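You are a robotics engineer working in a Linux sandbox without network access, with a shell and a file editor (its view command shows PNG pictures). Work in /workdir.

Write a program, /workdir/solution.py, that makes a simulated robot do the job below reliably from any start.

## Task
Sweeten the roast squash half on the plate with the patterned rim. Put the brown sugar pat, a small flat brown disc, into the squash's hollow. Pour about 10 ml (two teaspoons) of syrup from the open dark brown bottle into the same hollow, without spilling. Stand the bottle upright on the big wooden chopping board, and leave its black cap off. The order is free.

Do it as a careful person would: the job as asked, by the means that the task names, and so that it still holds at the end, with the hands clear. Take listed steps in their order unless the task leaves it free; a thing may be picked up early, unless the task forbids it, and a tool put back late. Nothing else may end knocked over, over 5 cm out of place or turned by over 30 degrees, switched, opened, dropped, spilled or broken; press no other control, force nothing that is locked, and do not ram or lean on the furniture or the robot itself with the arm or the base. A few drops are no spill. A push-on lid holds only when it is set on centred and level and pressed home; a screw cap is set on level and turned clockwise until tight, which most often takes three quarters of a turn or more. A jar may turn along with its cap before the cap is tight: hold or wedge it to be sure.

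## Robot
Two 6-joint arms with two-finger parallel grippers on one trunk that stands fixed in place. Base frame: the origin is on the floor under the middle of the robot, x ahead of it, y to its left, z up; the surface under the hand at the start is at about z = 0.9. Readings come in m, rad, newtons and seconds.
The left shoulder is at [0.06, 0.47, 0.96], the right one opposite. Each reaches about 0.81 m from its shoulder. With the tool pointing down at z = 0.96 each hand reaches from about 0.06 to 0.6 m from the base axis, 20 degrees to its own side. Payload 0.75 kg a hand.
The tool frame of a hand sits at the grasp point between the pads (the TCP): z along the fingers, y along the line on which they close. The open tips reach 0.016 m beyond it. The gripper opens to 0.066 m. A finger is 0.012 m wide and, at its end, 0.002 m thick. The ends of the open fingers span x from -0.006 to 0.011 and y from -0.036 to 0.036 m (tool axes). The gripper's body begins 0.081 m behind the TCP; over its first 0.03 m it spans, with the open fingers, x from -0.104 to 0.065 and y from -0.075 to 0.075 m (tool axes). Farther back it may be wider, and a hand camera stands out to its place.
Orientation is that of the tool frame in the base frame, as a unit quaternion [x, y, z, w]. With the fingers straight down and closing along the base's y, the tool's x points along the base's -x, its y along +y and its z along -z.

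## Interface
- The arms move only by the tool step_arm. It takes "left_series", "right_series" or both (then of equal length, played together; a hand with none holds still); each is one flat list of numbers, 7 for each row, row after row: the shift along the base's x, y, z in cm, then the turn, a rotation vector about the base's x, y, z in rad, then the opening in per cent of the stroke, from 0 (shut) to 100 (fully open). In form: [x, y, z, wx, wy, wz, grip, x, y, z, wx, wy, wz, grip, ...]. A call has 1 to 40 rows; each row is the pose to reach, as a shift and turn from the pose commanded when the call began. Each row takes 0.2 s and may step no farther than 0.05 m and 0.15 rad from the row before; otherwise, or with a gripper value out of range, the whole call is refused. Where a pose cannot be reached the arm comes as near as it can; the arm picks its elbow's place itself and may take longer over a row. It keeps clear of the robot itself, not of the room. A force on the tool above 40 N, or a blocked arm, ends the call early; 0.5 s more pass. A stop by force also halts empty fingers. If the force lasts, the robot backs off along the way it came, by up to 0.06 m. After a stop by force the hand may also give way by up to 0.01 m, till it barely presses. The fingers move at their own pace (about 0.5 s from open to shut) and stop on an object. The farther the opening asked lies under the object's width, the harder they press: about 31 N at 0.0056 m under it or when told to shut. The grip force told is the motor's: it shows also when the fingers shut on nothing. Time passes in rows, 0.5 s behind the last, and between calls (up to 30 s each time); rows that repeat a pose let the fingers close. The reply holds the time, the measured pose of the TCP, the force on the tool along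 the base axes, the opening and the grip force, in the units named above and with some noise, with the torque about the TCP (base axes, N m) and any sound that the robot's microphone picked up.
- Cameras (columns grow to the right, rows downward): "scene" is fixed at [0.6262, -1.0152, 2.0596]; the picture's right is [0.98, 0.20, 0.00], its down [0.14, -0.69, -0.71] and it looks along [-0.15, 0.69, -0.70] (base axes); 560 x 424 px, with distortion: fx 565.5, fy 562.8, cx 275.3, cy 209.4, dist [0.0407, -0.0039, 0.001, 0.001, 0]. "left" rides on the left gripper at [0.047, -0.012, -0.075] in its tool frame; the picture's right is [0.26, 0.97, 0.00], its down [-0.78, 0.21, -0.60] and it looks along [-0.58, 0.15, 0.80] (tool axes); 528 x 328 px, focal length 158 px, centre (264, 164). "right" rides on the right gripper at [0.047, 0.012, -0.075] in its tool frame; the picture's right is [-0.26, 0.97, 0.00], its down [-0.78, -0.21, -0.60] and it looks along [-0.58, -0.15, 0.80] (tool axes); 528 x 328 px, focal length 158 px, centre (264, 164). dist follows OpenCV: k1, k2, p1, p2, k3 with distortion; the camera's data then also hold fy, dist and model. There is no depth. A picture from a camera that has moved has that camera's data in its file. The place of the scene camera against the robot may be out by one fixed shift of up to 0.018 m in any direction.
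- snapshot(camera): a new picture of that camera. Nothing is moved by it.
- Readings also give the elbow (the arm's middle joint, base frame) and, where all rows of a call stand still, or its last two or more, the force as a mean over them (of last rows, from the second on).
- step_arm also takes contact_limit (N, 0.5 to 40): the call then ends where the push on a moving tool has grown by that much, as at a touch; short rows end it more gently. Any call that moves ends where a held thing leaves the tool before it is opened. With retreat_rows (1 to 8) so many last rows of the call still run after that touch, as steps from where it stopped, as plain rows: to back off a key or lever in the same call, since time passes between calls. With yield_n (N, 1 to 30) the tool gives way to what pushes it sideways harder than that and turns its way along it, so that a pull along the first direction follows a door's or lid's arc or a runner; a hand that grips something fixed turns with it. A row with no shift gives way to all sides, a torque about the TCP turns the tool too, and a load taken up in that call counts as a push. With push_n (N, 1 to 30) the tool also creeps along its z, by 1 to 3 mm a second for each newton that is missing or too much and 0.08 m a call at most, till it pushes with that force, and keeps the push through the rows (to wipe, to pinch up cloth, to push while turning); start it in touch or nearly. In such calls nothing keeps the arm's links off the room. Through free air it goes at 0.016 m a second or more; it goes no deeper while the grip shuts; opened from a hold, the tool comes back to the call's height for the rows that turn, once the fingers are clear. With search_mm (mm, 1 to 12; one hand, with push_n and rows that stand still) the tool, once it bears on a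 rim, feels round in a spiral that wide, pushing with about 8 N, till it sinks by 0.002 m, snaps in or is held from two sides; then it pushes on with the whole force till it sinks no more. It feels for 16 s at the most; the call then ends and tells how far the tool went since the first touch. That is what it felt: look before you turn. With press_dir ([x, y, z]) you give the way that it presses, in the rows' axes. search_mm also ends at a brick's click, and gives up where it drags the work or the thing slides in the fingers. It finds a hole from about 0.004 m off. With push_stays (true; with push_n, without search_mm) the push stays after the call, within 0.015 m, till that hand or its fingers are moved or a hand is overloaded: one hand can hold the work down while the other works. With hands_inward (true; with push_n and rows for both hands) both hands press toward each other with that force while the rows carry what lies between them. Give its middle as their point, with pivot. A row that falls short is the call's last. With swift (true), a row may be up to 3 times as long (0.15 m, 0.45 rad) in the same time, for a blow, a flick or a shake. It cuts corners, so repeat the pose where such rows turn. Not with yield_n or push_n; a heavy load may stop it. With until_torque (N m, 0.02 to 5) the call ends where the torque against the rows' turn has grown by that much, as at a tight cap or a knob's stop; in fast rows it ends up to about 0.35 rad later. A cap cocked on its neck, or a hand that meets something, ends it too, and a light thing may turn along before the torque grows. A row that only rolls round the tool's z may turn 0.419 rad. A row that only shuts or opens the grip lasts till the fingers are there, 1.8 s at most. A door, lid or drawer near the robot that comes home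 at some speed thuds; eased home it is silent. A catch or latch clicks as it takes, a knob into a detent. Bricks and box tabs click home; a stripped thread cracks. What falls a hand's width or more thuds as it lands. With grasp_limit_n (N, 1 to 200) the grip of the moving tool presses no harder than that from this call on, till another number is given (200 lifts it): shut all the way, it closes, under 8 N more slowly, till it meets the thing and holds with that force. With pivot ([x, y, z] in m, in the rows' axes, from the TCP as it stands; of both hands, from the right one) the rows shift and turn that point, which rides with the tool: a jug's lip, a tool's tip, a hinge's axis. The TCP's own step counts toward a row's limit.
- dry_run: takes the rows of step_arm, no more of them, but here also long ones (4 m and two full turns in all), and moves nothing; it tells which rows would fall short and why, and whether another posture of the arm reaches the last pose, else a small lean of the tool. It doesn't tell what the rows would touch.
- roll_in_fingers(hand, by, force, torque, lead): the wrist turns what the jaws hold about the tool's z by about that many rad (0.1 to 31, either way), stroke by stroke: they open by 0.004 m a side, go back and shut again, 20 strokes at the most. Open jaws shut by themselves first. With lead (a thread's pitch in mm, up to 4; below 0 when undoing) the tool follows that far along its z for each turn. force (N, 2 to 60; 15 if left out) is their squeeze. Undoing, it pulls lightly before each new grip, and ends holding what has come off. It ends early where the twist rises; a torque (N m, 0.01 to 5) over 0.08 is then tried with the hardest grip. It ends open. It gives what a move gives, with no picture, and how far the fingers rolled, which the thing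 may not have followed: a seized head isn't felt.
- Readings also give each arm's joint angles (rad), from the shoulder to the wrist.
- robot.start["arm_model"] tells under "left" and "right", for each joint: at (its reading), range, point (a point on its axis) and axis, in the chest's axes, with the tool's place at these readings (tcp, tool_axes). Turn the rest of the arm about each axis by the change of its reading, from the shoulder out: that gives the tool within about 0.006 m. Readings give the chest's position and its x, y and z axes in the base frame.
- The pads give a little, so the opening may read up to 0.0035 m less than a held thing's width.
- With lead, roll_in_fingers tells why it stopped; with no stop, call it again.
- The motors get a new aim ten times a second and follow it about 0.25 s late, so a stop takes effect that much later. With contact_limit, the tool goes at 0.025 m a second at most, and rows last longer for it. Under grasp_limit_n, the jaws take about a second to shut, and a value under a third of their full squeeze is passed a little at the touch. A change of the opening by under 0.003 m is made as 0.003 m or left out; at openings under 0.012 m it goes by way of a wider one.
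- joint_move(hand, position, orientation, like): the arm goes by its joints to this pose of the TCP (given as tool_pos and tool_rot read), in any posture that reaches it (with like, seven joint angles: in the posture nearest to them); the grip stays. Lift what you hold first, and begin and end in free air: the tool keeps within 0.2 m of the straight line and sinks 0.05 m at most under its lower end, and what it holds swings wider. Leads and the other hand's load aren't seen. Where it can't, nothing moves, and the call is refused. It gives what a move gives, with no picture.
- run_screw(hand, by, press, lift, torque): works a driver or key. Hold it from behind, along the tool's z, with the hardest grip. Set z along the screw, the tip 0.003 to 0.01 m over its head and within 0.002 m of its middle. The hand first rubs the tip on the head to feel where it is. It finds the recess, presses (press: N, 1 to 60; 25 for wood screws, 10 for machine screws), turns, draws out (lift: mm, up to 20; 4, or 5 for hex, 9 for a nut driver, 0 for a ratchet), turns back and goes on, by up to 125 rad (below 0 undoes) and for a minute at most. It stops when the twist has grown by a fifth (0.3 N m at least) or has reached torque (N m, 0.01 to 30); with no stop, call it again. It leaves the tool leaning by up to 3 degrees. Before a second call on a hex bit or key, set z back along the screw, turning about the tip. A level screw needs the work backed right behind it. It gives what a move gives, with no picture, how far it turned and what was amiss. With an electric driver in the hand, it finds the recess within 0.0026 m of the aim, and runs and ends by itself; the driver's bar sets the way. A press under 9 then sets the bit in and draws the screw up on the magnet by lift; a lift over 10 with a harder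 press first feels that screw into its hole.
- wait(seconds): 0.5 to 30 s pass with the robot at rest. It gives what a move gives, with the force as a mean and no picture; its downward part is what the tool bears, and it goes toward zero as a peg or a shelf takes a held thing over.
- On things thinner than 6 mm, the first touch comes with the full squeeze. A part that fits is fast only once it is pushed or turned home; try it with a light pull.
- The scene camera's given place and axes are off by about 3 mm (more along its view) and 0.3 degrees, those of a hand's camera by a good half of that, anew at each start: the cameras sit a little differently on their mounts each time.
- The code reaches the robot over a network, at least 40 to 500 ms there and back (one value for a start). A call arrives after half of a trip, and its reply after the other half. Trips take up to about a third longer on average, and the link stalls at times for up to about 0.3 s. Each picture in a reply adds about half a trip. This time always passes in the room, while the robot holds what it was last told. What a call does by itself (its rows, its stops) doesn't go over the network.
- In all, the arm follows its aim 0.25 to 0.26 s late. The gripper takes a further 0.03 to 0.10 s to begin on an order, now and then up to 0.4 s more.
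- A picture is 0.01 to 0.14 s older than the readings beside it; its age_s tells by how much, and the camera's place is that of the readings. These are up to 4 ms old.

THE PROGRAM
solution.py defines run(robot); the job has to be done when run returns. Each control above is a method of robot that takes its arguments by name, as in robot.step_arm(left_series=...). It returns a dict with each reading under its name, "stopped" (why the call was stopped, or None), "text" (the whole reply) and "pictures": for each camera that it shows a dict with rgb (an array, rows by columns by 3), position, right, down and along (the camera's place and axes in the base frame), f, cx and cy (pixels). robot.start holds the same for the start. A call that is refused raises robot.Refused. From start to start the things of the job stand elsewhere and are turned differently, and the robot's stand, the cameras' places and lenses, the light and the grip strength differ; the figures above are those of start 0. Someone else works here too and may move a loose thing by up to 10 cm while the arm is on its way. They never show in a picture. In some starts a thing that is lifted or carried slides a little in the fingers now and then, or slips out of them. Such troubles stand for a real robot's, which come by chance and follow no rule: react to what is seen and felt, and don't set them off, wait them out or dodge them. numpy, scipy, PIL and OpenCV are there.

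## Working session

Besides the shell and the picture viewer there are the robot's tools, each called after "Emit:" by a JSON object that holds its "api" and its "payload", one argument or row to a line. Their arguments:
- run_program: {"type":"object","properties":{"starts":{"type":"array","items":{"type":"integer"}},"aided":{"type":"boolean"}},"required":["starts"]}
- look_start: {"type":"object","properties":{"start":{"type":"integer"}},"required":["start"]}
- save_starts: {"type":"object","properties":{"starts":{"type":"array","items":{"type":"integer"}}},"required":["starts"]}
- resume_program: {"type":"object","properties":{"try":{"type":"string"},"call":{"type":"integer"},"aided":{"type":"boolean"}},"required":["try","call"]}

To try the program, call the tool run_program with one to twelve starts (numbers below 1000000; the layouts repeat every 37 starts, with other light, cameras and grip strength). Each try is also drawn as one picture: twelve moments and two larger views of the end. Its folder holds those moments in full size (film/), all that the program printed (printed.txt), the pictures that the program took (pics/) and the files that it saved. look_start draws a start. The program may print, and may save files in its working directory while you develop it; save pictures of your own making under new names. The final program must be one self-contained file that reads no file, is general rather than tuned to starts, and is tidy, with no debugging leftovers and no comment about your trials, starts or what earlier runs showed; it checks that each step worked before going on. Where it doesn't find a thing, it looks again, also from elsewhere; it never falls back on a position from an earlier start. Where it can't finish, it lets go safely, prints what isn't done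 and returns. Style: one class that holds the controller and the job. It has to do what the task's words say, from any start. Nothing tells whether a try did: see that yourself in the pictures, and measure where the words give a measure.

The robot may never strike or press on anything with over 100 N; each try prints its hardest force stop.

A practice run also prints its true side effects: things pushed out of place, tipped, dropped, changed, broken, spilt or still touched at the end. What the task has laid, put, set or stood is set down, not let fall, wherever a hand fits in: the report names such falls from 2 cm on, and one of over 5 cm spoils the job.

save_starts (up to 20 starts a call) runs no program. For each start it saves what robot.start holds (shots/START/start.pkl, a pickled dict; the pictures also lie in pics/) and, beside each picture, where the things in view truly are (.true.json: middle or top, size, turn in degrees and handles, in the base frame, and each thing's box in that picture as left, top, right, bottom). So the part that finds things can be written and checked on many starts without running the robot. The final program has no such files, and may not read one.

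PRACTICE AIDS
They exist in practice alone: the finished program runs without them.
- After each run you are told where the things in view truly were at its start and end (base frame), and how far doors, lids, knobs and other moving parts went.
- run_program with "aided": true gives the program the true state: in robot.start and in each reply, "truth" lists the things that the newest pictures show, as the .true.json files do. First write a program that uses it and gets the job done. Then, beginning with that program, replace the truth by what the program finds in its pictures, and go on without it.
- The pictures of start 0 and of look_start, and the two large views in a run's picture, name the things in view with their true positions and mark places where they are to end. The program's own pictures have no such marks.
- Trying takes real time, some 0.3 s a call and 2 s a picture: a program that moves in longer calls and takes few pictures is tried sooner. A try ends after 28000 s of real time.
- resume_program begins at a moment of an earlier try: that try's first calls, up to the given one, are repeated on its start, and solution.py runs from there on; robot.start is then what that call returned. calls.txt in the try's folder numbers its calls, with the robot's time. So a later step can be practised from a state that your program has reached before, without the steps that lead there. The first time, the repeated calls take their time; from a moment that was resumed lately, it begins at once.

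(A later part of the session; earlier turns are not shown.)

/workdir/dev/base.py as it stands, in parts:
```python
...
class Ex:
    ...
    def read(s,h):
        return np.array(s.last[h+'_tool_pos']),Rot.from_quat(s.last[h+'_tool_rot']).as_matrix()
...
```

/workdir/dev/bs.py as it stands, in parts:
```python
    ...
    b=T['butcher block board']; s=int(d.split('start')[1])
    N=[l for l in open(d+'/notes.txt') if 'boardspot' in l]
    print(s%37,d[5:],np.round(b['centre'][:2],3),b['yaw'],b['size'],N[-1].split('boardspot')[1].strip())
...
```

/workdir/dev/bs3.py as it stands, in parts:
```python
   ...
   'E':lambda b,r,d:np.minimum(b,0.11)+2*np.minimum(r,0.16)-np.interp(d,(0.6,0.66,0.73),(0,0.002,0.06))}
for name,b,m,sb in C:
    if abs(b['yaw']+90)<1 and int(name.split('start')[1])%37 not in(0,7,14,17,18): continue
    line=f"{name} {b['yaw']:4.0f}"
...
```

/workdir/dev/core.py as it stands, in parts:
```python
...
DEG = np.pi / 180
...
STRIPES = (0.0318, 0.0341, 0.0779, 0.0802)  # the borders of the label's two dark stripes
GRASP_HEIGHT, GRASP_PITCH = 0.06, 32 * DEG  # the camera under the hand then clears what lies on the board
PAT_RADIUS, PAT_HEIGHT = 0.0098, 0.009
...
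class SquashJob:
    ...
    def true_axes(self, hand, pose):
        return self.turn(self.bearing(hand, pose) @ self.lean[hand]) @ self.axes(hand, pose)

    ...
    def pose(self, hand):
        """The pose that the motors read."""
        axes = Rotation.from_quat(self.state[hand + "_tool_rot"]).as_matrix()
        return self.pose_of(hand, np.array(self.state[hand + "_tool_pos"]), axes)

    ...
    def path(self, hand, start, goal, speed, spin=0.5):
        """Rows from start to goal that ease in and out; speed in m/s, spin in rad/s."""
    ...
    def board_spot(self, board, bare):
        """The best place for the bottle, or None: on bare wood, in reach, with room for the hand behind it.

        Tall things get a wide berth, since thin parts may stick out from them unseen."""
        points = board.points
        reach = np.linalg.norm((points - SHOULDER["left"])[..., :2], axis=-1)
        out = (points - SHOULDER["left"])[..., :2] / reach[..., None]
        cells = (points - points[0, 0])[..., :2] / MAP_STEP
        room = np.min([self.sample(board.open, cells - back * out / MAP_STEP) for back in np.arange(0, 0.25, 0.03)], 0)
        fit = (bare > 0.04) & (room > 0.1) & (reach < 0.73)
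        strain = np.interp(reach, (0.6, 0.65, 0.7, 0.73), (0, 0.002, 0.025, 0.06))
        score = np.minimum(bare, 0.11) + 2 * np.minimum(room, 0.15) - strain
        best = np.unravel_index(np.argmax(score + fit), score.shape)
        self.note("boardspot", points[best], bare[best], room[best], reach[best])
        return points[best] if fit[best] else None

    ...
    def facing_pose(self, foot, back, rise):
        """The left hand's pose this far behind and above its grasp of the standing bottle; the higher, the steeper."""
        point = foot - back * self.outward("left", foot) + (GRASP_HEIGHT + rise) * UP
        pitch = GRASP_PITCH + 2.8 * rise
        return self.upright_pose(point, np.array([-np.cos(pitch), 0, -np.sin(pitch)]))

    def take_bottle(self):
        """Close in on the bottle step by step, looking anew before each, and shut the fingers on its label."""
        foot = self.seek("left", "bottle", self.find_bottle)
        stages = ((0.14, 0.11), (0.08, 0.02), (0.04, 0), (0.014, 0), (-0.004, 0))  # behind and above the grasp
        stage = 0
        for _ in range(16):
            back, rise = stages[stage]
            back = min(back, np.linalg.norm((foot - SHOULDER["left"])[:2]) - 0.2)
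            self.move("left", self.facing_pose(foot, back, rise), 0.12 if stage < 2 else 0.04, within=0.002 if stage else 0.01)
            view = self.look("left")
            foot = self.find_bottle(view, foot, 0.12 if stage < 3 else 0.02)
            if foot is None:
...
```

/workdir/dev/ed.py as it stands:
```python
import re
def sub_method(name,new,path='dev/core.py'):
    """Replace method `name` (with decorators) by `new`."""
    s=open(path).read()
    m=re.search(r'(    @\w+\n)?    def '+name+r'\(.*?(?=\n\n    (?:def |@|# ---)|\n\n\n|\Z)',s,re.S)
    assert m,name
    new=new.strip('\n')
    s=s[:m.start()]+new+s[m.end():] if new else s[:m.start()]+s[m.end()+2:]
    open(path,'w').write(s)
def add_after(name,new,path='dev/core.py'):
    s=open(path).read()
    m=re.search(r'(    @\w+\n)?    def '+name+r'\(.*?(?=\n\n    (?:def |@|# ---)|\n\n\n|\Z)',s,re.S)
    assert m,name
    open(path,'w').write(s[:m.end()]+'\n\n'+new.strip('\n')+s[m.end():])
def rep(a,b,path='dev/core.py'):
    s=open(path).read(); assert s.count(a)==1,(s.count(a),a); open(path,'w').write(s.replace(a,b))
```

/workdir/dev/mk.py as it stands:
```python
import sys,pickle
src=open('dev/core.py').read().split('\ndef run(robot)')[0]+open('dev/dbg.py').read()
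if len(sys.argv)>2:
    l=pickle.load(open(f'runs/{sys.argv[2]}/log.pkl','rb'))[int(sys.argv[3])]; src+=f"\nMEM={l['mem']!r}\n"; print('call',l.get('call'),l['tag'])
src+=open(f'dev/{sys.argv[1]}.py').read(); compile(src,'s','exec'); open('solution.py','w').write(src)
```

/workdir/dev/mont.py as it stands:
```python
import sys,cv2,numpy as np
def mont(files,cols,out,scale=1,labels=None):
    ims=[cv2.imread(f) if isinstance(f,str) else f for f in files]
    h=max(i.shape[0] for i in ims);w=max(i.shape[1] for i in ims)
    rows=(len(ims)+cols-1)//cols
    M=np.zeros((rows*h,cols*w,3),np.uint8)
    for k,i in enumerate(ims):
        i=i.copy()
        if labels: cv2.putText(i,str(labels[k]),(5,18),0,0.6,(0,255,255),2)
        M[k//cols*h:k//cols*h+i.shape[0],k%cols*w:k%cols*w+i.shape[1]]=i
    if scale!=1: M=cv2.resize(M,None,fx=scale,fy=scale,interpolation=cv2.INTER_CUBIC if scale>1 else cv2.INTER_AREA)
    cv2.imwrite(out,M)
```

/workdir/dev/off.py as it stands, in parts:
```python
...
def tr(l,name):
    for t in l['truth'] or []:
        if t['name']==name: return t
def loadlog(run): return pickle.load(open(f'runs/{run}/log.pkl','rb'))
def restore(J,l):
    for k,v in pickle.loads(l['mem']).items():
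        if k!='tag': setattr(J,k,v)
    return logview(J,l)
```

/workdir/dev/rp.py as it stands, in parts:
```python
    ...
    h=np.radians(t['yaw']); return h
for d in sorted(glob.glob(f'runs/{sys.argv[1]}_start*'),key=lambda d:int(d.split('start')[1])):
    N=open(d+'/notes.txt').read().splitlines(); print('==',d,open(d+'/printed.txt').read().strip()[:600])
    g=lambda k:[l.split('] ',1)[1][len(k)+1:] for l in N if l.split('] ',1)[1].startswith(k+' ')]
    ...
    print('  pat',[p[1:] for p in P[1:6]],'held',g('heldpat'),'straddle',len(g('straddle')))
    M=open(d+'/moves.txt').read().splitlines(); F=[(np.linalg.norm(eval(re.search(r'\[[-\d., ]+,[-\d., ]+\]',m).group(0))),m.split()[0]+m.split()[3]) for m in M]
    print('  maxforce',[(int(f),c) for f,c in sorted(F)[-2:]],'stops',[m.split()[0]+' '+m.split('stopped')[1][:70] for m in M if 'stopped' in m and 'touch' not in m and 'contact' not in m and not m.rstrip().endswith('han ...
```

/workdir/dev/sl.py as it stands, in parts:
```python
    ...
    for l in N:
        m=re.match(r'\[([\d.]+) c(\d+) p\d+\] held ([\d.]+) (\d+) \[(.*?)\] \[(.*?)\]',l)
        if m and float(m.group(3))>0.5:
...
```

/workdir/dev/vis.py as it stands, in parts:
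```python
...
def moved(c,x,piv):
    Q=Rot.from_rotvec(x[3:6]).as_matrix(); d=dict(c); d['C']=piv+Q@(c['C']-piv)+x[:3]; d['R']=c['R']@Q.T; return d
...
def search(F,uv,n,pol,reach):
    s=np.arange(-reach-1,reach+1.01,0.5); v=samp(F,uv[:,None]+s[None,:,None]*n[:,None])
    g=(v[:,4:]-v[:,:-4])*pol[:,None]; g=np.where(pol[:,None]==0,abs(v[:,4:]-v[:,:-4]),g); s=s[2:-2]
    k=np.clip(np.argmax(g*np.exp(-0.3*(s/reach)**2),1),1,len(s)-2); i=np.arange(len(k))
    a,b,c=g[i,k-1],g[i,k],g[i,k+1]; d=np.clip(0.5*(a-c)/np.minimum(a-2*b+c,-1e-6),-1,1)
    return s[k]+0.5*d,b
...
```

Emit:
{"api": "run_program", "payload": {
  "starts": [77,80,85,84,79,88,89,90],
  "aided": true
}}

```text
start 77: the program ran to its end; ended at 263 s after 180 calls; force stops 0; side effects: none; picture: runs/057_start77/film.png
truly, at the start (base frame, m): brown sugar pat middle [0.259, -0.376, 0.905], turned -138.0 degrees; squash top [0.41, -0.15, 0.919], turned -90.0 degrees; maple syrup bottle middle [0.378, 0.108, 0.975], turned 90.0 degrees; roast squash half middle [0.406, -0.157, 0.927], turned -90.0 degrees; butcher block board middle [0.782, 0.398, 0.919], turned 85.0 degrees; patterned plate middle [0.41, -0.15, 0.913], turned -90.0 degrees; syrup bottle cap middle [0.45, 0.2, 0.909], turned -90.0 degrees; sign card middle [0.595, 0.271, 0.938], turned 84.0 degrees; pepper mill plunger middle [0.587, 0.428, 1.13], slid to -0.0 (shut 0.0, open 0.016)
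truly, at the end (base frame, m): squash top [0.408, -0.15, 0.919], turned -90.0 degrees; maple syrup bottle middle [0.701, 0.191, 1.013], turned 120.0 degrees; roast squash half middle [0.404, -0.157, 0.927], turned -90.0 degrees; butcher block board middle [0.782, 0.398, 0.919], turned 85.0 degrees; pepper mill plunger middle [0.587, 0.428, 1.13], slid to -0.0 (shut 0.0, open 0.016); pepper mill barrel middle [0.587, 0.428, 1.064], turned 85.0 degrees; mill crank middle [0.628, 0.394, 1.061], turned to 0.0 degrees (shut 0.0, open 360.0); steel pepper mill middle [0.587, 0.428, 0.982], turned 85.0 degrees; patterned plate middle [0.41, -0.15, 0.913], turned -90.0 degrees; mill hatch middle [0.65, 0.399, 1.016], turned to 0.0 degrees (shut 0.0, open 40.0); chrome crank mill middle [0.647, 0.423, 0.995], turned 7.0 degrees; syrup bottle cap middle [0.45, 0.2, 0.909], turned -90.0 degrees; sign card middle [0.595, 0.271, 0.938], turned 84.0 degrees; top baking cabinet drawer middle [0.477, -0.52, 0.779], slid to 0.0 (shut 0.0, open 0.475); cinnamon stick middle [0.613, 0.674, 0.942], turned 79.0 degrees; cinnamon stick middle [0.631, 0.67, 0.942], turned 84.0 degrees
truly, parts that move: pepper mill plunger slides from 0 (shut) to 16 (open) mm: -0 at the start, -0 to -0 on the way, -0 at the end; mill crank turns from 0 (shut) to 360 (open) degrees: 0 at the start, 0 to 0 on the way, 0 at the end; mill hatch turns from 0 (shut) to 40 (open) degrees: 0 at the start, 0 to 0 on the way, 0 at the end; top baking cabinet drawer slides from 0 (shut) to 475 (open) mm: 0 at the start, 0 to 0 on the way, 0 at the end; second baking cabinet drawer slides from 0 (shut) to 475 (open) mm: 0 at the start, 0 to 0 on the way, 0 at the end; dial turns from 0 (shut) to 355 (open) degrees: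 0 at the start, 0 to 0 on the way, 0 at the end; kitchen scale tare button slides from 0 (shut) to 2 (open) mm: -0 at the start, -0 to -0 on the way, -0 at the end

start 80: the program ran to its end; ended at 219 s after 176 calls; force stops 1, the hardest at 40 N; side effects: none; picture: runs/057_start80/film.png
truly, at the start (base frame, m): brown sugar pat middle [0.357, -0.395, 0.905], turned 6.0 degrees; squash top [0.41, -0.1, 0.919], turned -90.0 degrees; maple syrup bottle middle [0.473, 0.173, 0.975], turned -138.0 degrees; roast squash half middle [0.406, -0.107, 0.927], turned -90.0 degrees; butcher block board middle [0.77, 0.447, 0.919], turned 93.0 degrees; patterned plate middle [0.41, -0.1, 0.913], turned -90.0 degrees; syrup bottle cap middle [0.45, 0.25, 0.909], turned -90.0 degrees; sign card middle [0.601, 0.297, 0.938], turned 92.0 degrees; mug middle [0.66, -0.16, 0.947], turned 110.0 degrees
truly, at the end (base frame, m): squash top [0.409, -0.1, 0.919], turned -89.0 degrees; maple syrup bottle middle [0.708, 0.205, 1.013], turned -125.0 degrees; roast squash half middle [0.405, -0.108, 0.927], turned -89.0 degrees; butcher block board middle [0.77, 0.447, 0.919], turned 93.0 degrees; pepper mill plunger middle [0.572, 0.451, 1.13], slid to -0.0 (shut 0.0, open 0.016); pepper mill barrel middle [0.572, 0.451, 1.064], turned 93.0 degrees; mill crank middle [0.618, 0.423, 1.061], turned to 0.0 degrees (shut 0.0, open 360.0); steel pepper mill middle [0.572, 0.451, 0.982], turned 93.0 degrees; mill hatch middle [0.639, 0.431, 1.016], turned to 0.0 degrees (shut 0.0, open 40.0); chrome crank mill middle [0.632, 0.455, 0.995], turned 15.0 degrees; syrup bottle cap middle [0.45, 0.25, 0.909], turned -90.0 degrees; sign card middle [0.601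, 0.297, 0.938], turned 92.0 degrees; cinnamon stick middle [0.567, 0.699, 0.942], turned 87.0 degrees; patterned plate middle [0.41, -0.1, 0.913], turned -90.0 degrees; cinnamon stick middle [0.586, 0.697, 0.942], turned 92.0 degrees; cinnamon stick middle [0.605, 0.695, 0.942], turned 97.0 degrees
truly, parts that move: pepper mill plunger slides from 0 (shut) to 16 (open) mm: -0 at the start, -0 to -0 on the way, -0 at the end; mill crank turns from 0 (shut) to 360 (open) degrees: 0 at the start, 0 to 0 on the way, 0 at the end; mill hatch turns from 0 (shut) to 40 (open) degrees: 0 at the start, 0 to 0 on the way, 0 at the end; top baking cabinet drawer slides from 0 (shut) to 475 (open) mm: 0 at the start, 0 to 0 on the way, 0 at the end; dial turns from 0 (shut) to 355 (open) degrees: 0 at the start, 0 to 0 on the way, 0 at the end; kitchen scale tare button slides from 0 (shut) to 2 (open) mm: -0 at the start, -0 to -0 on the way, -0 at the end

start 85: the program ran to its end; ended at 230 s after 160 calls; force stops 0; side effects: none; picture: runs/057_start85/film.png
truly, at the start (base frame, m): brown sugar pat middle [0.331, -0.325, 0.905], turned -87.0 degrees; squash top [0.41, -0.1, 0.919], turned -90.0 degrees; maple syrup bottle middle [0.387, 0.111, 0.975], turned -24.0 degrees; roast squash half middle [0.406, -0.107, 0.927], turned -90.0 degrees; butcher block board middle [0.809, 0.446, 0.919], turned 87.0 degrees; patterned plate middle [0.41, -0.1, 0.913], turned -90.0 degrees; syrup bottle cap middle [0.45, 0.25, 0.909], turned -90.0 degrees; mug middle [0.66, -0.16, 0.947], turned 110.0 degrees
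truly, at the end (base frame, m): squash top [0.41, -0.1, 0.919], turned -90.0 degrees; maple syrup bottle middle [0.723, 0.249, 1.013], turned 5.0 degrees; roast squash half middle [0.406, -0.107, 0.927], turned -90.0 degrees; butcher block board middle [0.809, 0.446, 0.919], turned 87.0 degrees; pepper mill plunger middle [0.613, 0.47, 1.13], slid to -0.0 (shut 0.0, open 0.016); pepper mill barrel middle [0.613, 0.47, 1.064], turned 87.0 degrees; mill crank middle [0.656, 0.437, 1.061], turned to 0.0 degrees (shut 0.0, open 360.0); steel pepper mill middle [0.613, 0.47, 0.982], turned 87.0 degrees; syrup bottle cap middle [0.45, 0.25, 0.909], turned -90.0 degrees; mill hatch middle [0.677, 0.443, 1.016], turned to 0.0 degrees (shut 0.0, open 40.0); chrome crank mill middle [0.673, 0.467, 0.995], turned 9.0 degrees; patterned plate middle [0.41, -0.1, 0.913], turned -90.0 degrees; sign card middle [0.626, 0.313, 0.938], turned 86.0 degrees; top baking cabinet drawer middle [0.477, -0.47, 0.779], slid to 0.0 (shut 0.0, open 0.475)
truly, parts that move: pepper mill plunger slides from 0 (shut) to 16 (open) mm: -0 at the start, -0 to -0 on the way, -0 at the end; mill crank turns from 0 (shut) to 360 (open) degrees: 0 at the start, 0 to 0 on the way, 0 at the end; mill hatch turns from 0 (shut) to 40 (open) degrees: 0 at the start, 0 to 0 on the way, 0 at the end; top baking cabinet drawer slides from 0 (shut) to 475 (open) mm: 0 at the start, 0 to 0 on the way, 0 at the end; dial turns from 0 (shut) to 355 (open) degrees: 0 at the start, 0 to 0 on the way, 0 at the end; kitchen scale tare button slides from 0 (shut) to 2 (open) mm: -0 at the start, -0 to -0 on the way, -0 at the end

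start 84: the program ran to its end; ended at 257 s after 183 calls; force stops 0; side effects: none; picture: runs/057_start84/film.png
truly, at the start (base frame, m): brown sugar pat middle [0.497, -0.253, 0.905], turned -150.0 degrees; squash top [0.41, -0.05, 0.919], turned -90.0 degrees; maple syrup bottle middle [0.434, 0.199, 0.975], turned 38.0 degrees; roast squash half middle [0.406, -0.057, 0.927], turned -90.0 degrees; butcher block board middle [0.774, 0.483, 0.919], turned -90.0 degrees; patterned plate middle [0.41, -0.05, 0.913], turned -90.0 degrees; syrup bottle cap middle [0.45, 0.3, 0.909], turned -90.0 degrees; steel vanilla cup middle [0.615, 0.232, 0.953], turned -90.0 degrees; cinnamon stick middle [0.603, 0.387, 0.942], turned -148.0 degrees; mug middle [0.66, -0.11, 0.947], turned 110.0 degrees
truly, at the end (base frame, m): squash top [0.41, -0.05, 0.919], turned -90.0 degrees; maple syrup bottle middle [0.707, 0.524, 1.013], turned 78.0 degrees; roast squash half middle [0.406, -0.057, 0.927], turned -90.0 degrees; butcher block board middle [0.774, 0.483, 0.919], turned -90.0 degrees; syrup bottle cap middle [0.45, 0.3, 0.909], turned -90.0 degrees; spice grater middle [0.577, 0.575, 0.947], turned -93.0 degrees; cinnamon stick middle [0.603, 0.387, 0.942], turned -148.0 degrees; steel vanilla cup middle [0.615, 0.232, 0.953], turned -90.0 degrees; patterned plate middle [0.41, -0.05, 0.913], turned -90.0 degrees
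truly, parts that move: top baking cabinet drawer slides from 0 (shut) to 475 (open) mm: 0 at the start, 0 to 0 on the way, 0 at the end; toaster oven door turns from 0 (shut) to 88 (open) degrees: -0 at the start, -0 to -0 on the way, -0 at the end; kettle switch turns from 0 (shut) to 14 (open) degrees: 0 at the start, 0 to 0 on the way, 0 at the end; dial turns from 0 (shut) to 355 (open) degrees: 0 at the start, 0 to 0 on the way, 0 at the end; kitchen scale tare button slides from 0 (shut) to 2 (open) mm: -0 at the start, -0 to -0 on the way, -0 at the end; mill crank turns from 0 (shut) to 360 (open) degrees: 0 at the start, 0 to 0 on the way, 0 at the end; mill hatch turns from 0 (shut) to 40 (open) degrees: 0 at the start, 0 to 0 on the way, 0 at the end; pepper mill plunger slides from 0 (shut) to 16 (open) mm: -0 at the start, -0 to -0 on the way, -0 at the end

start 79: the program ran to its end; ended at 213 s after 177 calls; force stops 0; side effects: none; picture: runs/057_start79/film.png
truly, at the start (base frame, m): brown sugar pat middle [0.446, -0.347, 0.905], turned -149.0 degrees; squash top [0.41, -0.05, 0.919], turned -90.0 degrees; maple syrup bottle middle [0.455, 0.193, 0.975], turned 116.0 degrees; roast squash half middle [0.406, -0.057, 0.927], turned -90.0 degrees; butcher block board middle [0.739, 0.483, 0.919], turned 91.0 degrees; patterned plate middle [0.41, -0.05, 0.913], turned -90.0 degrees; syrup bottle cap middle [0.45, 0.3, 0.909], turned -90.0 degrees; sign card middle [0.566, 0.338, 0.938], turned 90.0 degrees; pepper mill plunger middle [0.542, 0.493, 1.13], slid to -0.0 (shut 0.0, open 0.016); pepper mill barrel middle [0.542, 0.493, 1.064], turned 91.0 degrees; mill crank middle [0.587, 0.463, 1.061], turned to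 0.0 degrees (shut 0.0, open 360.0); steel pepper mill middle [0.542, 0.493, 0.982], turned 91.0 degrees; mill hatch middle [0.607, 0.471, 1.016], turned to 0.0 degrees (shut 0.0, open 40.0); mug middle [0.66, -0.11, 0.947], turned 110.0 degrees
truly, at the end (base frame, m): squash top [0.41, -0.051, 0.919], turned -89.0 degrees; maple syrup bottle middle [0.691, 0.281, 1.013], turned 133.0 degrees; roast squash half middle [0.406, -0.059, 0.927], turned -89.0 degrees; butcher block board middle [0.739, 0.483, 0.919], turned 91.0 degrees; pepper mill plunger middle [0.542, 0.493, 1.13], slid to -0.0 (shut 0.0, open 0.016); pepper mill barrel middle [0.542, 0.493, 1.064], turned 91.0 degrees; mill crank middle [0.587, 0.463, 1.061], turned to 0.0 degrees (shut 0.0, open 360.0); steel pepper mill middle [0.542, 0.493, 0.982], turned 91.0 degrees; mill hatch middle [0.607, 0.471, 1.016], turned to 0.0 degrees (shut 0.0, open 40.0); chrome crank mill middle [0.602, 0.495, 0.995], turned 13.0 degrees; syrup bottle cap middle [0.45, 0.3, 0.909], turned -90.0 degrees; sign card middle [0.566, 0.338, 0.938], turned 90.0 degrees; cinnamon stick middle [0.543, 0.741, 0.942], turned 85.0 degrees; cinnamon stick middle [0.562, 0.738, 0.942], turned 90.0 degrees; cinnamon stick middle [0.581, 0.736, 0.942], turned 95.0 degrees; patterned plate middle [0.41, -0.05, 0.913], turned -90.0 degrees
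truly, parts that move: pepper mill plunger slides from 0 (shut) to 16 (open) mm: -0 at the start, -0 to -0 on the way, -0 at the end; mill crank turns from 0 (shut) to 360 (open) degrees: 0 at the start, 0 to 0 on the way, 0 at the end; mill hatch turns from 0 (shut) to 40 (open) degrees: 0 at the start, 0 to 0 on the way, 0 at the end; top baking cabinet drawer slides from 0 (shut) to 475 (open) mm: 0 at the start, 0 to 0 on the way, 0 at the end; second baking cabinet drawer slides from 0 (shut) to 475 (open) mm: 0 at the start, 0 to 0 on the way, 0 at the end; dial turns from 0 (shut) to 355 (open) degrees: 0 at the start, 0 to 0 on the way, 0 at the end; kitchen scale tare button slides from 0 (shut) to 2 (open) mm: -0 at the start, -0 to -0 on the way, -0 at the end

start 88: the program ran to its end; ended at 197 s after 164 calls; force stops 0; side effects: none; picture: runs/057_start88/film.png
truly, at the start (base frame, m): brown sugar pat middle [0.365, -0.333, 0.905], turned -139.0 degrees; squash top [0.41, 0.0, 0.919], turned -90.0 degrees; maple syrup bottle middle [0.399, 0.235, 0.975], turned 159.0 degrees; roast squash half middle [0.406, -0.007, 0.927], turned -90.0 degrees; butcher block board middle [0.774, 0.533, 0.919], turned -90.0 degrees; patterned plate middle [0.41, 0.0, 0.913], turned -90.0 degrees; syrup bottle cap middle [0.45, 0.35, 0.909], turned -90.0 degrees; steel vanilla cup middle [0.615, 0.282, 0.953], turned -90.0 degrees; top baking cabinet drawer middle [0.477, -0.37, 0.779], slid to 0.0 (shut 0.0, open 0.475); cinnamon stick middle [0.603, 0.437, 0.942], turned -148.0 degrees
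truly, at the end (base frame, m): squash top [0.41, 0.0, 0.919], turned -90.0 degrees; maple syrup bottle middle [0.734, 0.394, 1.013], turned -174.0 degrees; roast squash half middle [0.406, -0.007, 0.927], turned -90.0 degrees; butcher block board middle [0.774, 0.533, 0.919], turned -90.0 degrees; syrup bottle cap middle [0.45, 0.35, 0.909], turned -90.0 degrees; cinnamon stick middle [0.603, 0.437, 0.942], turned -148.0 degrees; spice grater middle [0.576, 0.625, 0.947], turned -93.0 degrees; steel vanilla cup middle [0.615, 0.282, 0.953], turned -90.0 degrees
truly, parts that move: top baking cabinet drawer slides from 0 (shut) to 475 (open) mm: 0 at the start, 0 to 0 on the way, 0 at the end; dial turns from 0 (shut) to 355 (open) degrees: 0 at the start, 0 to 0 on the way, 0 at the end; kitchen scale tare button slides from 0 (shut) to 2 (open) mm: -0 at the start, -0 to -0 on the way, -0 at the end; mill crank turns from 0 (shut) to 360 (open) degrees: 0 at the start, 0 to 0 on the way, 0 at the end; mill hatch turns from 0 (shut) to 40 (open) degrees: 0 at the start, 0 to 0 on the way, 0 at the end

start 89: the program ran to its end; ended at 255 s after 175 calls; force stops 0; side effects: none; picture: runs/057_start89/film.png
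truly, at the start (base frame, m): brown sugar pat middle [0.318, -0.444, 0.905], turned -70.0 degrees; squash top [0.41, -0.15, 0.919], turned -90.0 degrees; maple syrup bottle middle [0.432, 0.124, 0.975], turned 66.0 degrees; roast squash half middle [0.406, -0.157, 0.927], turned -90.0 degrees; butcher block board middle [0.819, 0.409, 0.919], turned 176.0 degrees; patterned plate middle [0.41, -0.15, 0.913], turned -90.0 degrees; syrup bottle cap middle [0.45, 0.2, 0.909], turned -90.0 degrees; cinnamon stick middle [0.546, 0.235, 0.942], turned 170.0 degrees; cinnamon stick middle [0.55, 0.254, 0.942], turned 175.0 degrees; cinnamon stick middle [0.554, 0.272, 0.942], turned -180.0 degrees; whole nutmeg middle [0.555, 0.333, 0.949], turned 164.0 degrees; nutmeg dish middle [0.556, 0.345, 0.949], turned 176.0 degrees; whole nutmeg middle [0.557, 0.357, 0.949], turned -176.0 degrees
truly, at the end (base frame, m): squash top [0.41, -0.15, 0.919], turned -90.0 degrees; maple syrup bottle middle [0.702, 0.462, 1.013], turned 107.0 degrees; roast squash half middle [0.406, -0.157, 0.927], turned -90.0 degrees; butcher block board middle [0.819, 0.409, 0.919], turned 176.0 degrees; tasting spoon middle [0.568, 0.47, 0.945], turned -91.0 degrees; whole nutmeg middle [0.557, 0.357, 0.949], turned -176.0 degrees; nutmeg dish middle [0.556, 0.345, 0.949], turned 176.0 degrees; whole nutmeg middle [0.555, 0.333, 0.949], turned 164.0 degrees; steel vanilla cup middle [0.579, 0.584, 0.953], turned 176.0 degrees; patterned plate middle [0.41, -0.15, 0.913], turned -90.0 degrees; cinnamon stick middle [0.554, 0.272, 0.942], turned -180.0 degrees; cinnamon stick middle [0.55, 0.254, 0.942], turned 175.0 degrees; cinnamon stick middle [0.546, 0.235, 0.942], turned 170.0 degrees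; syrup bottle cap middle [0.45, 0.2, 0.909], turned -90.0 degrees; top baking cabinet drawer middle [0.477, -0.52, 0.779], slid to 0.0 (shut 0.0, open 0.475)
truly, parts that move: top baking cabinet drawer slides from 0 (shut) to 475 (open) mm: 0 at the start, 0 to 0 on the way, 0 at the end; dial turns from 0 (shut) to 355 (open) degrees: 0 at the start, 0 to 0 on the way, 0 at the end; kitchen scale tare button slides from 0 (shut) to 2 (open) mm: -0 at the start, -0 to -0 on the way, -0 at the end; pepper mill plunger slides from 0 (shut) to 16 (open) mm: -0 at the start, -0 to -0 on the way, -0 at the end; mill crank turns from 0 (shut) to 360 (open) degrees: 0 at the start, 0 to 0 on the way, 0 at the end; mill hatch turns from 0 (shut) to 40 (open) degrees: 0 at the start, 0 to 0 on the way, 0 at the end

start 90: the program ran to its end; ended at 242 s after 167 calls; force stops 0; side effects: none; picture: runs/057_start90/film.png
truly, at the start (base frame, m): brown sugar pat middle [0.465, -0.287, 0.905], turned 77.0 degrees; squash top [0.41, -0.05, 0.919], turned -90.0 degrees; maple syrup bottle middle [0.372, 0.25, 0.975], turned -89.0 degrees; roast squash half middle [0.406, -0.057, 0.927], turned -90.0 degrees; butcher block board middle [0.774, 0.483, 0.919], turned -90.0 degrees; patterned plate middle [0.41, -0.05, 0.913], turned -90.0 degrees; syrup bottle cap middle [0.45, 0.3, 0.909], turned -90.0 degrees; steel vanilla cup middle [0.615, 0.232, 0.953], turned -90.0 degrees; cinnamon stick middle [0.603, 0.387, 0.942], turned -148.0 degrees; mug middle [0.66, -0.11, 0.947], turned 110.0 degrees
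truly, at the end (base frame, m): squash top [0.41, -0.05, 0.919], turned -90.0 degrees; maple syrup bottle middle [0.72, 0.491, 1.013], turned -51.0 degrees; roast squash half middle [0.406, -0.057, 0.927], turned -90.0 degrees; butcher block board middle [0.774, 0.483, 0.919], turned -90.0 degrees; syrup bottle cap middle [0.45, 0.3, 0.909], turned -90.0 degrees; spice grater middle [0.577, 0.575, 0.947], turned -93.0 degrees; cinnamon stick middle [0.603, 0.387, 0.942], turned -148.0 degrees; steel vanilla cup middle [0.615, 0.232, 0.953], turned -90.0 degrees; patterned plate middle [0.41, -0.05, 0.913], turned -90.0 degrees
truly, parts that move: top baking cabinet drawer slides from 0 (shut) to 475 (open) mm: 0 at the start, 0 to 0 on the way, 0 at the end; toaster oven door turns from 0 (shut) to 88 (open) degrees: -0 at the start, -0 to -0 on the way, -0 at the end; dial turns from 0 (shut) to 355 (open) degrees: 0 at the start, 0 to 0 on the way, 0 at the end; kitchen scale tare button slides from 0 (shut) to 2 (open) mm: -0 at the start, -0 to -0 on the way, -0 at the end; mill crank turns from 0 (shut) to 360 (open) degrees: 0 at the start, 0 to 0 on the way, 0 at the end; pepper mill plunger slides from 0 (shut) to 16 (open) mm: -0 at the start, -0 to -0 on the way, -0 at the end
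```

```bash
cd /workdir; cat > dev/rq.py <<'EOF'
"""Very short report of debug runs: rq.py RUN"""
from off import *
import glob,re
for d in sorted(glob.glob(f'runs/{sys.argv[1]}_start*'),key=lambda d:int(d.split('start')[1])):
    N=open(d+'/notes.txt').read().splitlines()
    g=lambda k:[l.split('] ',1)[1][len(k)+1:] for l in N if l.split('] ',1)[1].startswith(k+' ')]
    P=[tuple(map(float,x.split())) for x in g('pour')]
    L=pickle.load(open(d+'/log.pkl','rb')); J=SquashJob.__new__(SquashJob)
    ps=[l for l in L if l['tag'].endswith('pour') and tr(l,'maple syrup bottle')]; lip=''
    if ps:
        l=ps[-1]; t=tr(l,'maple syrup bottle'); restore(J,l); p=J.pose('left'); a=J.true_axes('left',p)@J.held.axis
        lip=np.round((np.array(t['centre'])+0.075*a-[x for x in l['truth'] if x['name']=='squash'][0]['top'])*1000).astype(int)
    pat=[np.round((np.array(t['centre'])-h[0]['top'])*1000).astype(int).tolist() for l in L for t,h in [(tr(l,'brown sugar pat'),[x for x in l['truth'] or [] if x['name']=='squash'])] if t and h and 'watch_h' in l['tag']]
    M=open(d+'/moves.txt').read().splitlines(); F=[(np.linalg.norm(eval(re.search(r'\[[-\d., ]+,[-\d., ]+\]',m).group(0))),m.split()[0]+m.split()[3]) for m in M]
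    first={};moved={}
    for l in L:
        for t in l['truth'] or []:
            if t['name'] in('cinnamon stick','whole nutmeg','maple syrup bottle','brown sugar pat','squash') or 'centre' not in t: continue
            f=first.setdefault(t['name'],t); s=np.linalg.norm(np.subtract(t['centre'],f['centre']))*1000; r=abs((t.get('yaw') or 0)-(f.get('yaw') or 0))
            if s>2.5 or r>1.5: moved[t['name']]=(round(s),round(r))
    H=[round(-1000*np.array(re.findall(r'\[(.*?)\]',h)[0].split(),float)@np.array(re.findall(r'\[(.*?)\]',h)[1].split(),float)) for h in g('held')]
    print(d[5:],open(d+'/printed.txt').read().strip()[:300],'dose',' '.join(f'{b:.1f}' for a,b in P if b>0.45),'=>',g('poured'),'lip',lip,'pat',pat[-1:],'h',H[:1],max(H or [0]),'F',(round(max(F)[0]),max(F)[1]),moved or '')
    for l in N:
        if 'TROUBLE' in l: print('     ',l)
EOF
python3 dev/rq.py 057; grep -B4 -A4 -i "stop\|force" runs/057_start80/moves.txt | cut -c1-260
```

```text
057_start77  dose 1.7 4.0 5.9 8.1 9.8 => ['9.8429'] lip [  0  -1 138] pat [[-2, -2, 4]] h [61] 61 F (36, '156l') 
057_start79  dose 0.6 2.4 4.4 6.9 9.4 => ['9.4071'] lip [ -6   7 144] pat [[-2, -4, 4]] h [62] 63 F (28, '36r') 
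057_start80  dose 2.1 4.6 6.1 8.0 9.9 => ['9.9074'] lip [ -5   4 135] pat [[-1, 0, 4]] h [60] 60 F (39, '144l') 
      [181.5 c150 p66] TROUBLE put_bottle_away ['the bottle did not come to stand']
057_start84  dose 0.8 3.3 5.2 7.2 9.5 => ['9.3928'] lip [ -7   0 145] pat [[-3, -2, 4]] h [59] 59 F (25, '158l') 
057_start85  dose 0.6 2.0 4.6 6.4 8.6 10.0 => ['9.8863'] lip [  0   4 140] pat [[0, -2, 4]] h [60] 60 F (34, '140l') 
057_start88  dose 1.5 3.2 5.5 7.3 10.3 => ['10.3404'] lip [ -3   0 142] pat [[1, 0, 4]] h [59] 59 F (32, '37r') 
057_start89  dose 1.9 3.7 5.7 7.9 10.1 => ['9.9395'] lip [  1   9 130] pat [[0, -4, 4]] h [61] 67 F (27, '151l') 
057_start90  dose 2.2 4.2 6.2 8.4 10.2 => ['10.1175'] lip [  1   4 145] pat [[0, 1, 4]] h [60] 61 F (28, '140l') 
145 177.4 step_arm l nudge 1 [0.715 0.201 1.044] [-27.9, 12.1, -10.8] [ 0.39  0.76  0.73  0.    0.73 -0.  ] 0.0537 
146 178.2 step_arm l nudge 1 [0.714 0.198 1.044] [-16.9, 7.9, -8.2] [0.39 0.76 0.73 0.   0.73 0.  ] 0.0537 
147 179.2 step_arm l nudge 1 [0.715 0.199 1.045] [23.9, -9.9, 4.5] [ 0.39  0.76  0.72 -0.    0.72  0.02] 0.0537 
148 180.1 step_arm l nudge 1 [0.714 0.199 1.04 ] [32.5, -13.9, 3.8] [ 0.39  0.76  0.74 -0.    0.72  0.01] 0.0537 
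150 181.5 step_arm l nudge 2 [0.712 0.2   1.027] [-29.4, 12.5, -11.5] [ 0.39  0.76  0.77 -0.    0.71  0.01] 0.0537 stopped in row 2 (left hand): the force on the tool passed its limit at 40 N (the readings are from after the stop); the commanded pose is now th
151 182.7 step_arm r set_grip 3 [ 0.298 -0.403  1.142] [-0.6, -1.0, -1.9] [ 0.27 -0.63  1.92  0.    1.4   2.96] 0.0659 
152 183.9 step_arm r set_grip 3 [ 0.298 -0.403  1.142] [-0.4, -1.8, -1.1] [ 0.27 -0.63  1.92  0.    1.4   2.96] 0.0659 
153 188.1 step_arm l move 18 [0.488 0.292 1.122] [16.6, -8.4, 1.9] [ 0.39 -0.18  1.83  0.01  0.56 -0.01] 0.0537 
155 190.3 step_arm l move 6 [0.411 0.325 1.057] [14.6, -5.0, 2.1] [ 0.39 -0.43  2.28 -0.02  0.35  0.03] 0.0537 
```

```bash
cd /workdir; python3 - <<'EOF'
s=open('dev/bs3.py').read()
a=s.index("V={"); b=s.index("for name,b,m,sb")
s=s[:a]+'''V={'F':lambda b,r,d:np.minimum(b,0.11)+2*np.minimum(r,0.15)-np.interp(d,(0.6,0.65,0.685,0.73),(0,0.002,0.018,0.075)),
   'G':lambda b,r,d:np.minimum(b,0.11)+2*np.minimum(r,0.145)-np.interp(d,(0.6,0.65,0.685,0.73),(0,0.002,0.018,0.075))}
'''+s[b:].replace("if abs(b['yaw']+90)<1 and int(name.split('start')[1])%37 not in(0,7,14,17,18): continue","if abs(b['yaw']-90)>20 and int(name.split('start')[1])%37 not in(7,14,17): continue")
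open('dev/bs3.py','w').write(s)
EOF
python3 dev/bs3.py; for s in 77 85 79 88; do grep " l " runs/057_start$s/moves.txt | tail -32 | awk 'NR%6==0' | cut -c1-130; echo; done
```

```text
054_start77   85 | F q[-207   76] tall  44 low  28 edge  70 r0.684 | G q[-203   73] tall  39 low  31 edge  74 r0.686
055_start77   85 | F q[-203   73] tall  39 low  31 edge  74 r0.686 | G q[-195   69] tall  32 low  35 edge  82 r0.687
056_start77   85 | F q[-207   76] tall  44 low  28 edge  70 r0.684 | G q[-199   73] tall  36 low  31 edge  78 r0.685
054_start79   91 | F q[-208   83] tall  44 low  21 edge  69 r0.631 | G q[-204   79] tall  40 low  25 edge  73 r0.634
052_start42   91 | F q[-204   75] tall  39 low  29 edge  73 r0.638 | G q[-196   66] tall  32 low  38 edge  81 r0.643
052_start43   93 | F q[-233   86] tall  54 low  18 edge  44 r0.687 | G q[-225   82] tall  47 low  22 edge  52 r0.688
055_start80   93 | F q[-237   91] tall  58 low  13 edge  40 r0.685 | G q[-229   86] tall  51 low  18 edge  48 r0.686
052_start44  -90 | F q[  1 -70] tall 151 low  60 edge 130 r0.644 | G q[  1 -70] tall 151 low  60 edge 130 r0.644
055_start81  -90 | F q[-167  -54] tall 195 low  76 edge 110 r0.684 | G q[-167  -54] tall 195 low  76 edge 110 r0.684
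056_start85   87 | F q[-201   91] tall  48 low  13 edge  76 r0.684 | G q[-197   87] tall  43 low  17 edge  80 r0.687
053_start48   87 | F q[-201   91] tall  48 low  13 edge  76 r0.684 | G q[-193   87] tall  40 low  17 edge  84 r0.686
053_start51  -90 | F q[ -1 -70] tall 149 low  60 edge 130 r0.647 | G q[ -5 -70] tall 148 low  60 edge 130 r0.648
053_start54  -90 | F q[103 -46] tall 137 low  62 edge 154 r0.669 | G q[103 -46] tall 137 low  62 edge 154 r0.669
152 223.4 step_arm l nudge 1 [0.714 0.189 1.043] [6.5, -2.7, -2.4] [0.4  0.74 0.77 0.01 0.65 0.05] 0.0519 
159 231.0 step_arm l nudge 2 [0.711 0.192 1.016] [31.0, -12.6, 0.2] [ 0.4   0.72  0.92 -0.01  0.51  0.07] 0.0519 
165 238.4 step_arm l nudge 2 [0.71  0.191 1.008] [18.9, -7.5, 0.9] [ 0.4   0.71  0.96 -0.    0.46  0.07] 0.0519 
171 245.9 step_arm l nudge 2 [0.71  0.191 1.004] [3.6, -1.9, 1.9] [ 0.4   0.71  0.98 -0.    0.45  0.06] 0.0519 
178 259.2 step_arm l move 12 [0.364 0.34  1.154] [9.5, -5.3, 6.2] [ 0.4  -0.58  2.    0.    0.88  0.09] 0.066 

124 166.5 step_arm l pour 9 [ 0.492 -0.076  1.042] [-0.2, 0.2, -6.8] [ 1.    0.64  1.29 -2.18  0.45  0.76] 0.053 
137 195.3 step_arm l move 8 [0.417 0.347 1.055] [-9.7, 1.5, -5.4] [ 0.33 -0.44  2.32 -0.01  0.28 -0.07] 0.0528 
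145 207.0 step_arm l nudge 2 [0.73  0.244 1.01 ] [17.4, -5.2, 2.3] [ 0.32  0.73  0.9  -0.    0.56 -0.09] 0.0528 
151 214.1 step_arm l nudge 2 [0.729 0.244 0.998] [18.8, -7.0, 4.7] [ 0.33  0.72  0.98 -0.01  0.46 -0.08] 0.0528 
158 226.7 step_arm l move 12 [0.375 0.363 1.155] [9.9, -3.7, 5.7] [ 0.33 -0.56  1.98 -0.01  0.91 -0.11] 0.066 

149 180.9 step_arm l move 19 [0.691 0.257 1.044] [-24.1, 6.5, -8.5] [ 0.32  0.53  1.15  0.    0.5  -0.11] 0.0525 
156 186.6 step_arm l nudge 2 [0.691 0.258 1.04 ] [18.9, -7.6, 1.9] [ 0.32  0.53  1.17  0.01  0.48 -0.12] 0.0525 
162 192.7 step_arm l nudge 2 [0.69  0.26  1.017] [-3.0, 1.8, 1.4] [ 0.32  0.54  1.24 -0.02  0.39 -0.09] 0.0525 
168 199.1 step_arm l nudge 2 [0.692 0.26  1.002] [6.4, -3.5, 9.4] [ 0.32  0.55  1.26 -0.01  0.34 -0.1 ] 0.0525 
175 210.4 step_arm l move 10 [0.376 0.364 1.152] [11.2, -5.7, 6.3] [ 0.32 -0.56  1.98 -0.    0.91 -0.12] 0.066 

136 165.7 step_arm l nudge 1 [0.739 0.389 1.04 ] [17.3, -2.8, -2.4] [ 0.12  0.61  1.01  0.    0.56 -0.06] 0.0537 
143 171.6 step_arm l nudge 2 [0.735 0.389 1.018] [23.1, -3.5, 1.3] [ 0.12  0.6   1.13  0.    0.44 -0.06] 0.0537 
149 177.4 step_arm l nudge 2 [0.736 0.389 1.005] [-9.0, 1.2, 0.1] [ 0.12  0.61  1.14  0.    0.42 -0.06] 0.0537 
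155 183.3 step_arm l nudge 2 [0.738 0.389 0.999] [8.4, -2.2, 8.5] [ 0.12  0.62  1.16  0.    0.38 -0.06] 0.0537 
162 194.8 step_arm l move 11 [0.39  0.432 1.154] [10.3, 0.3, 6.8] [ 0.11 -0.56  1.97  0.    0.93 -0.06] 0.0656 
```

```bash
cd /workdir; cat > dev/e39.py <<'EOF'
import sys; sys.path.insert(0,'dev')
from ed import *
rep('GRASP_HEIGHT, GRASP_PITCH = 0.06, 32 * DEG','GRASP_HEIGHT, GRASP_PITCH = 0.062, 28 * DEG')
rep('pitch = GRASP_PITCH + 2.8 * rise','pitch = GRASP_PITCH + 3.5 * rise')
rep('(0.6, 0.65, 0.7, 0.73), (0, 0.002, 0.025, 0.06))','(0.6, 0.65, 0.685, 0.73), (0, 0.002, 0.018, 0.075))')
rep('2 * np.minimum(room, 0.15)','2 * np.minimum(room, 0.145)')
rep('((0.14, 0.11), (0.08, 0.02),','((0.14, 0.11), (0.08, 0.015),')
EOF
python3 dev/e39.py && python3 dev/mk.py full
```

```text
(no output)
```

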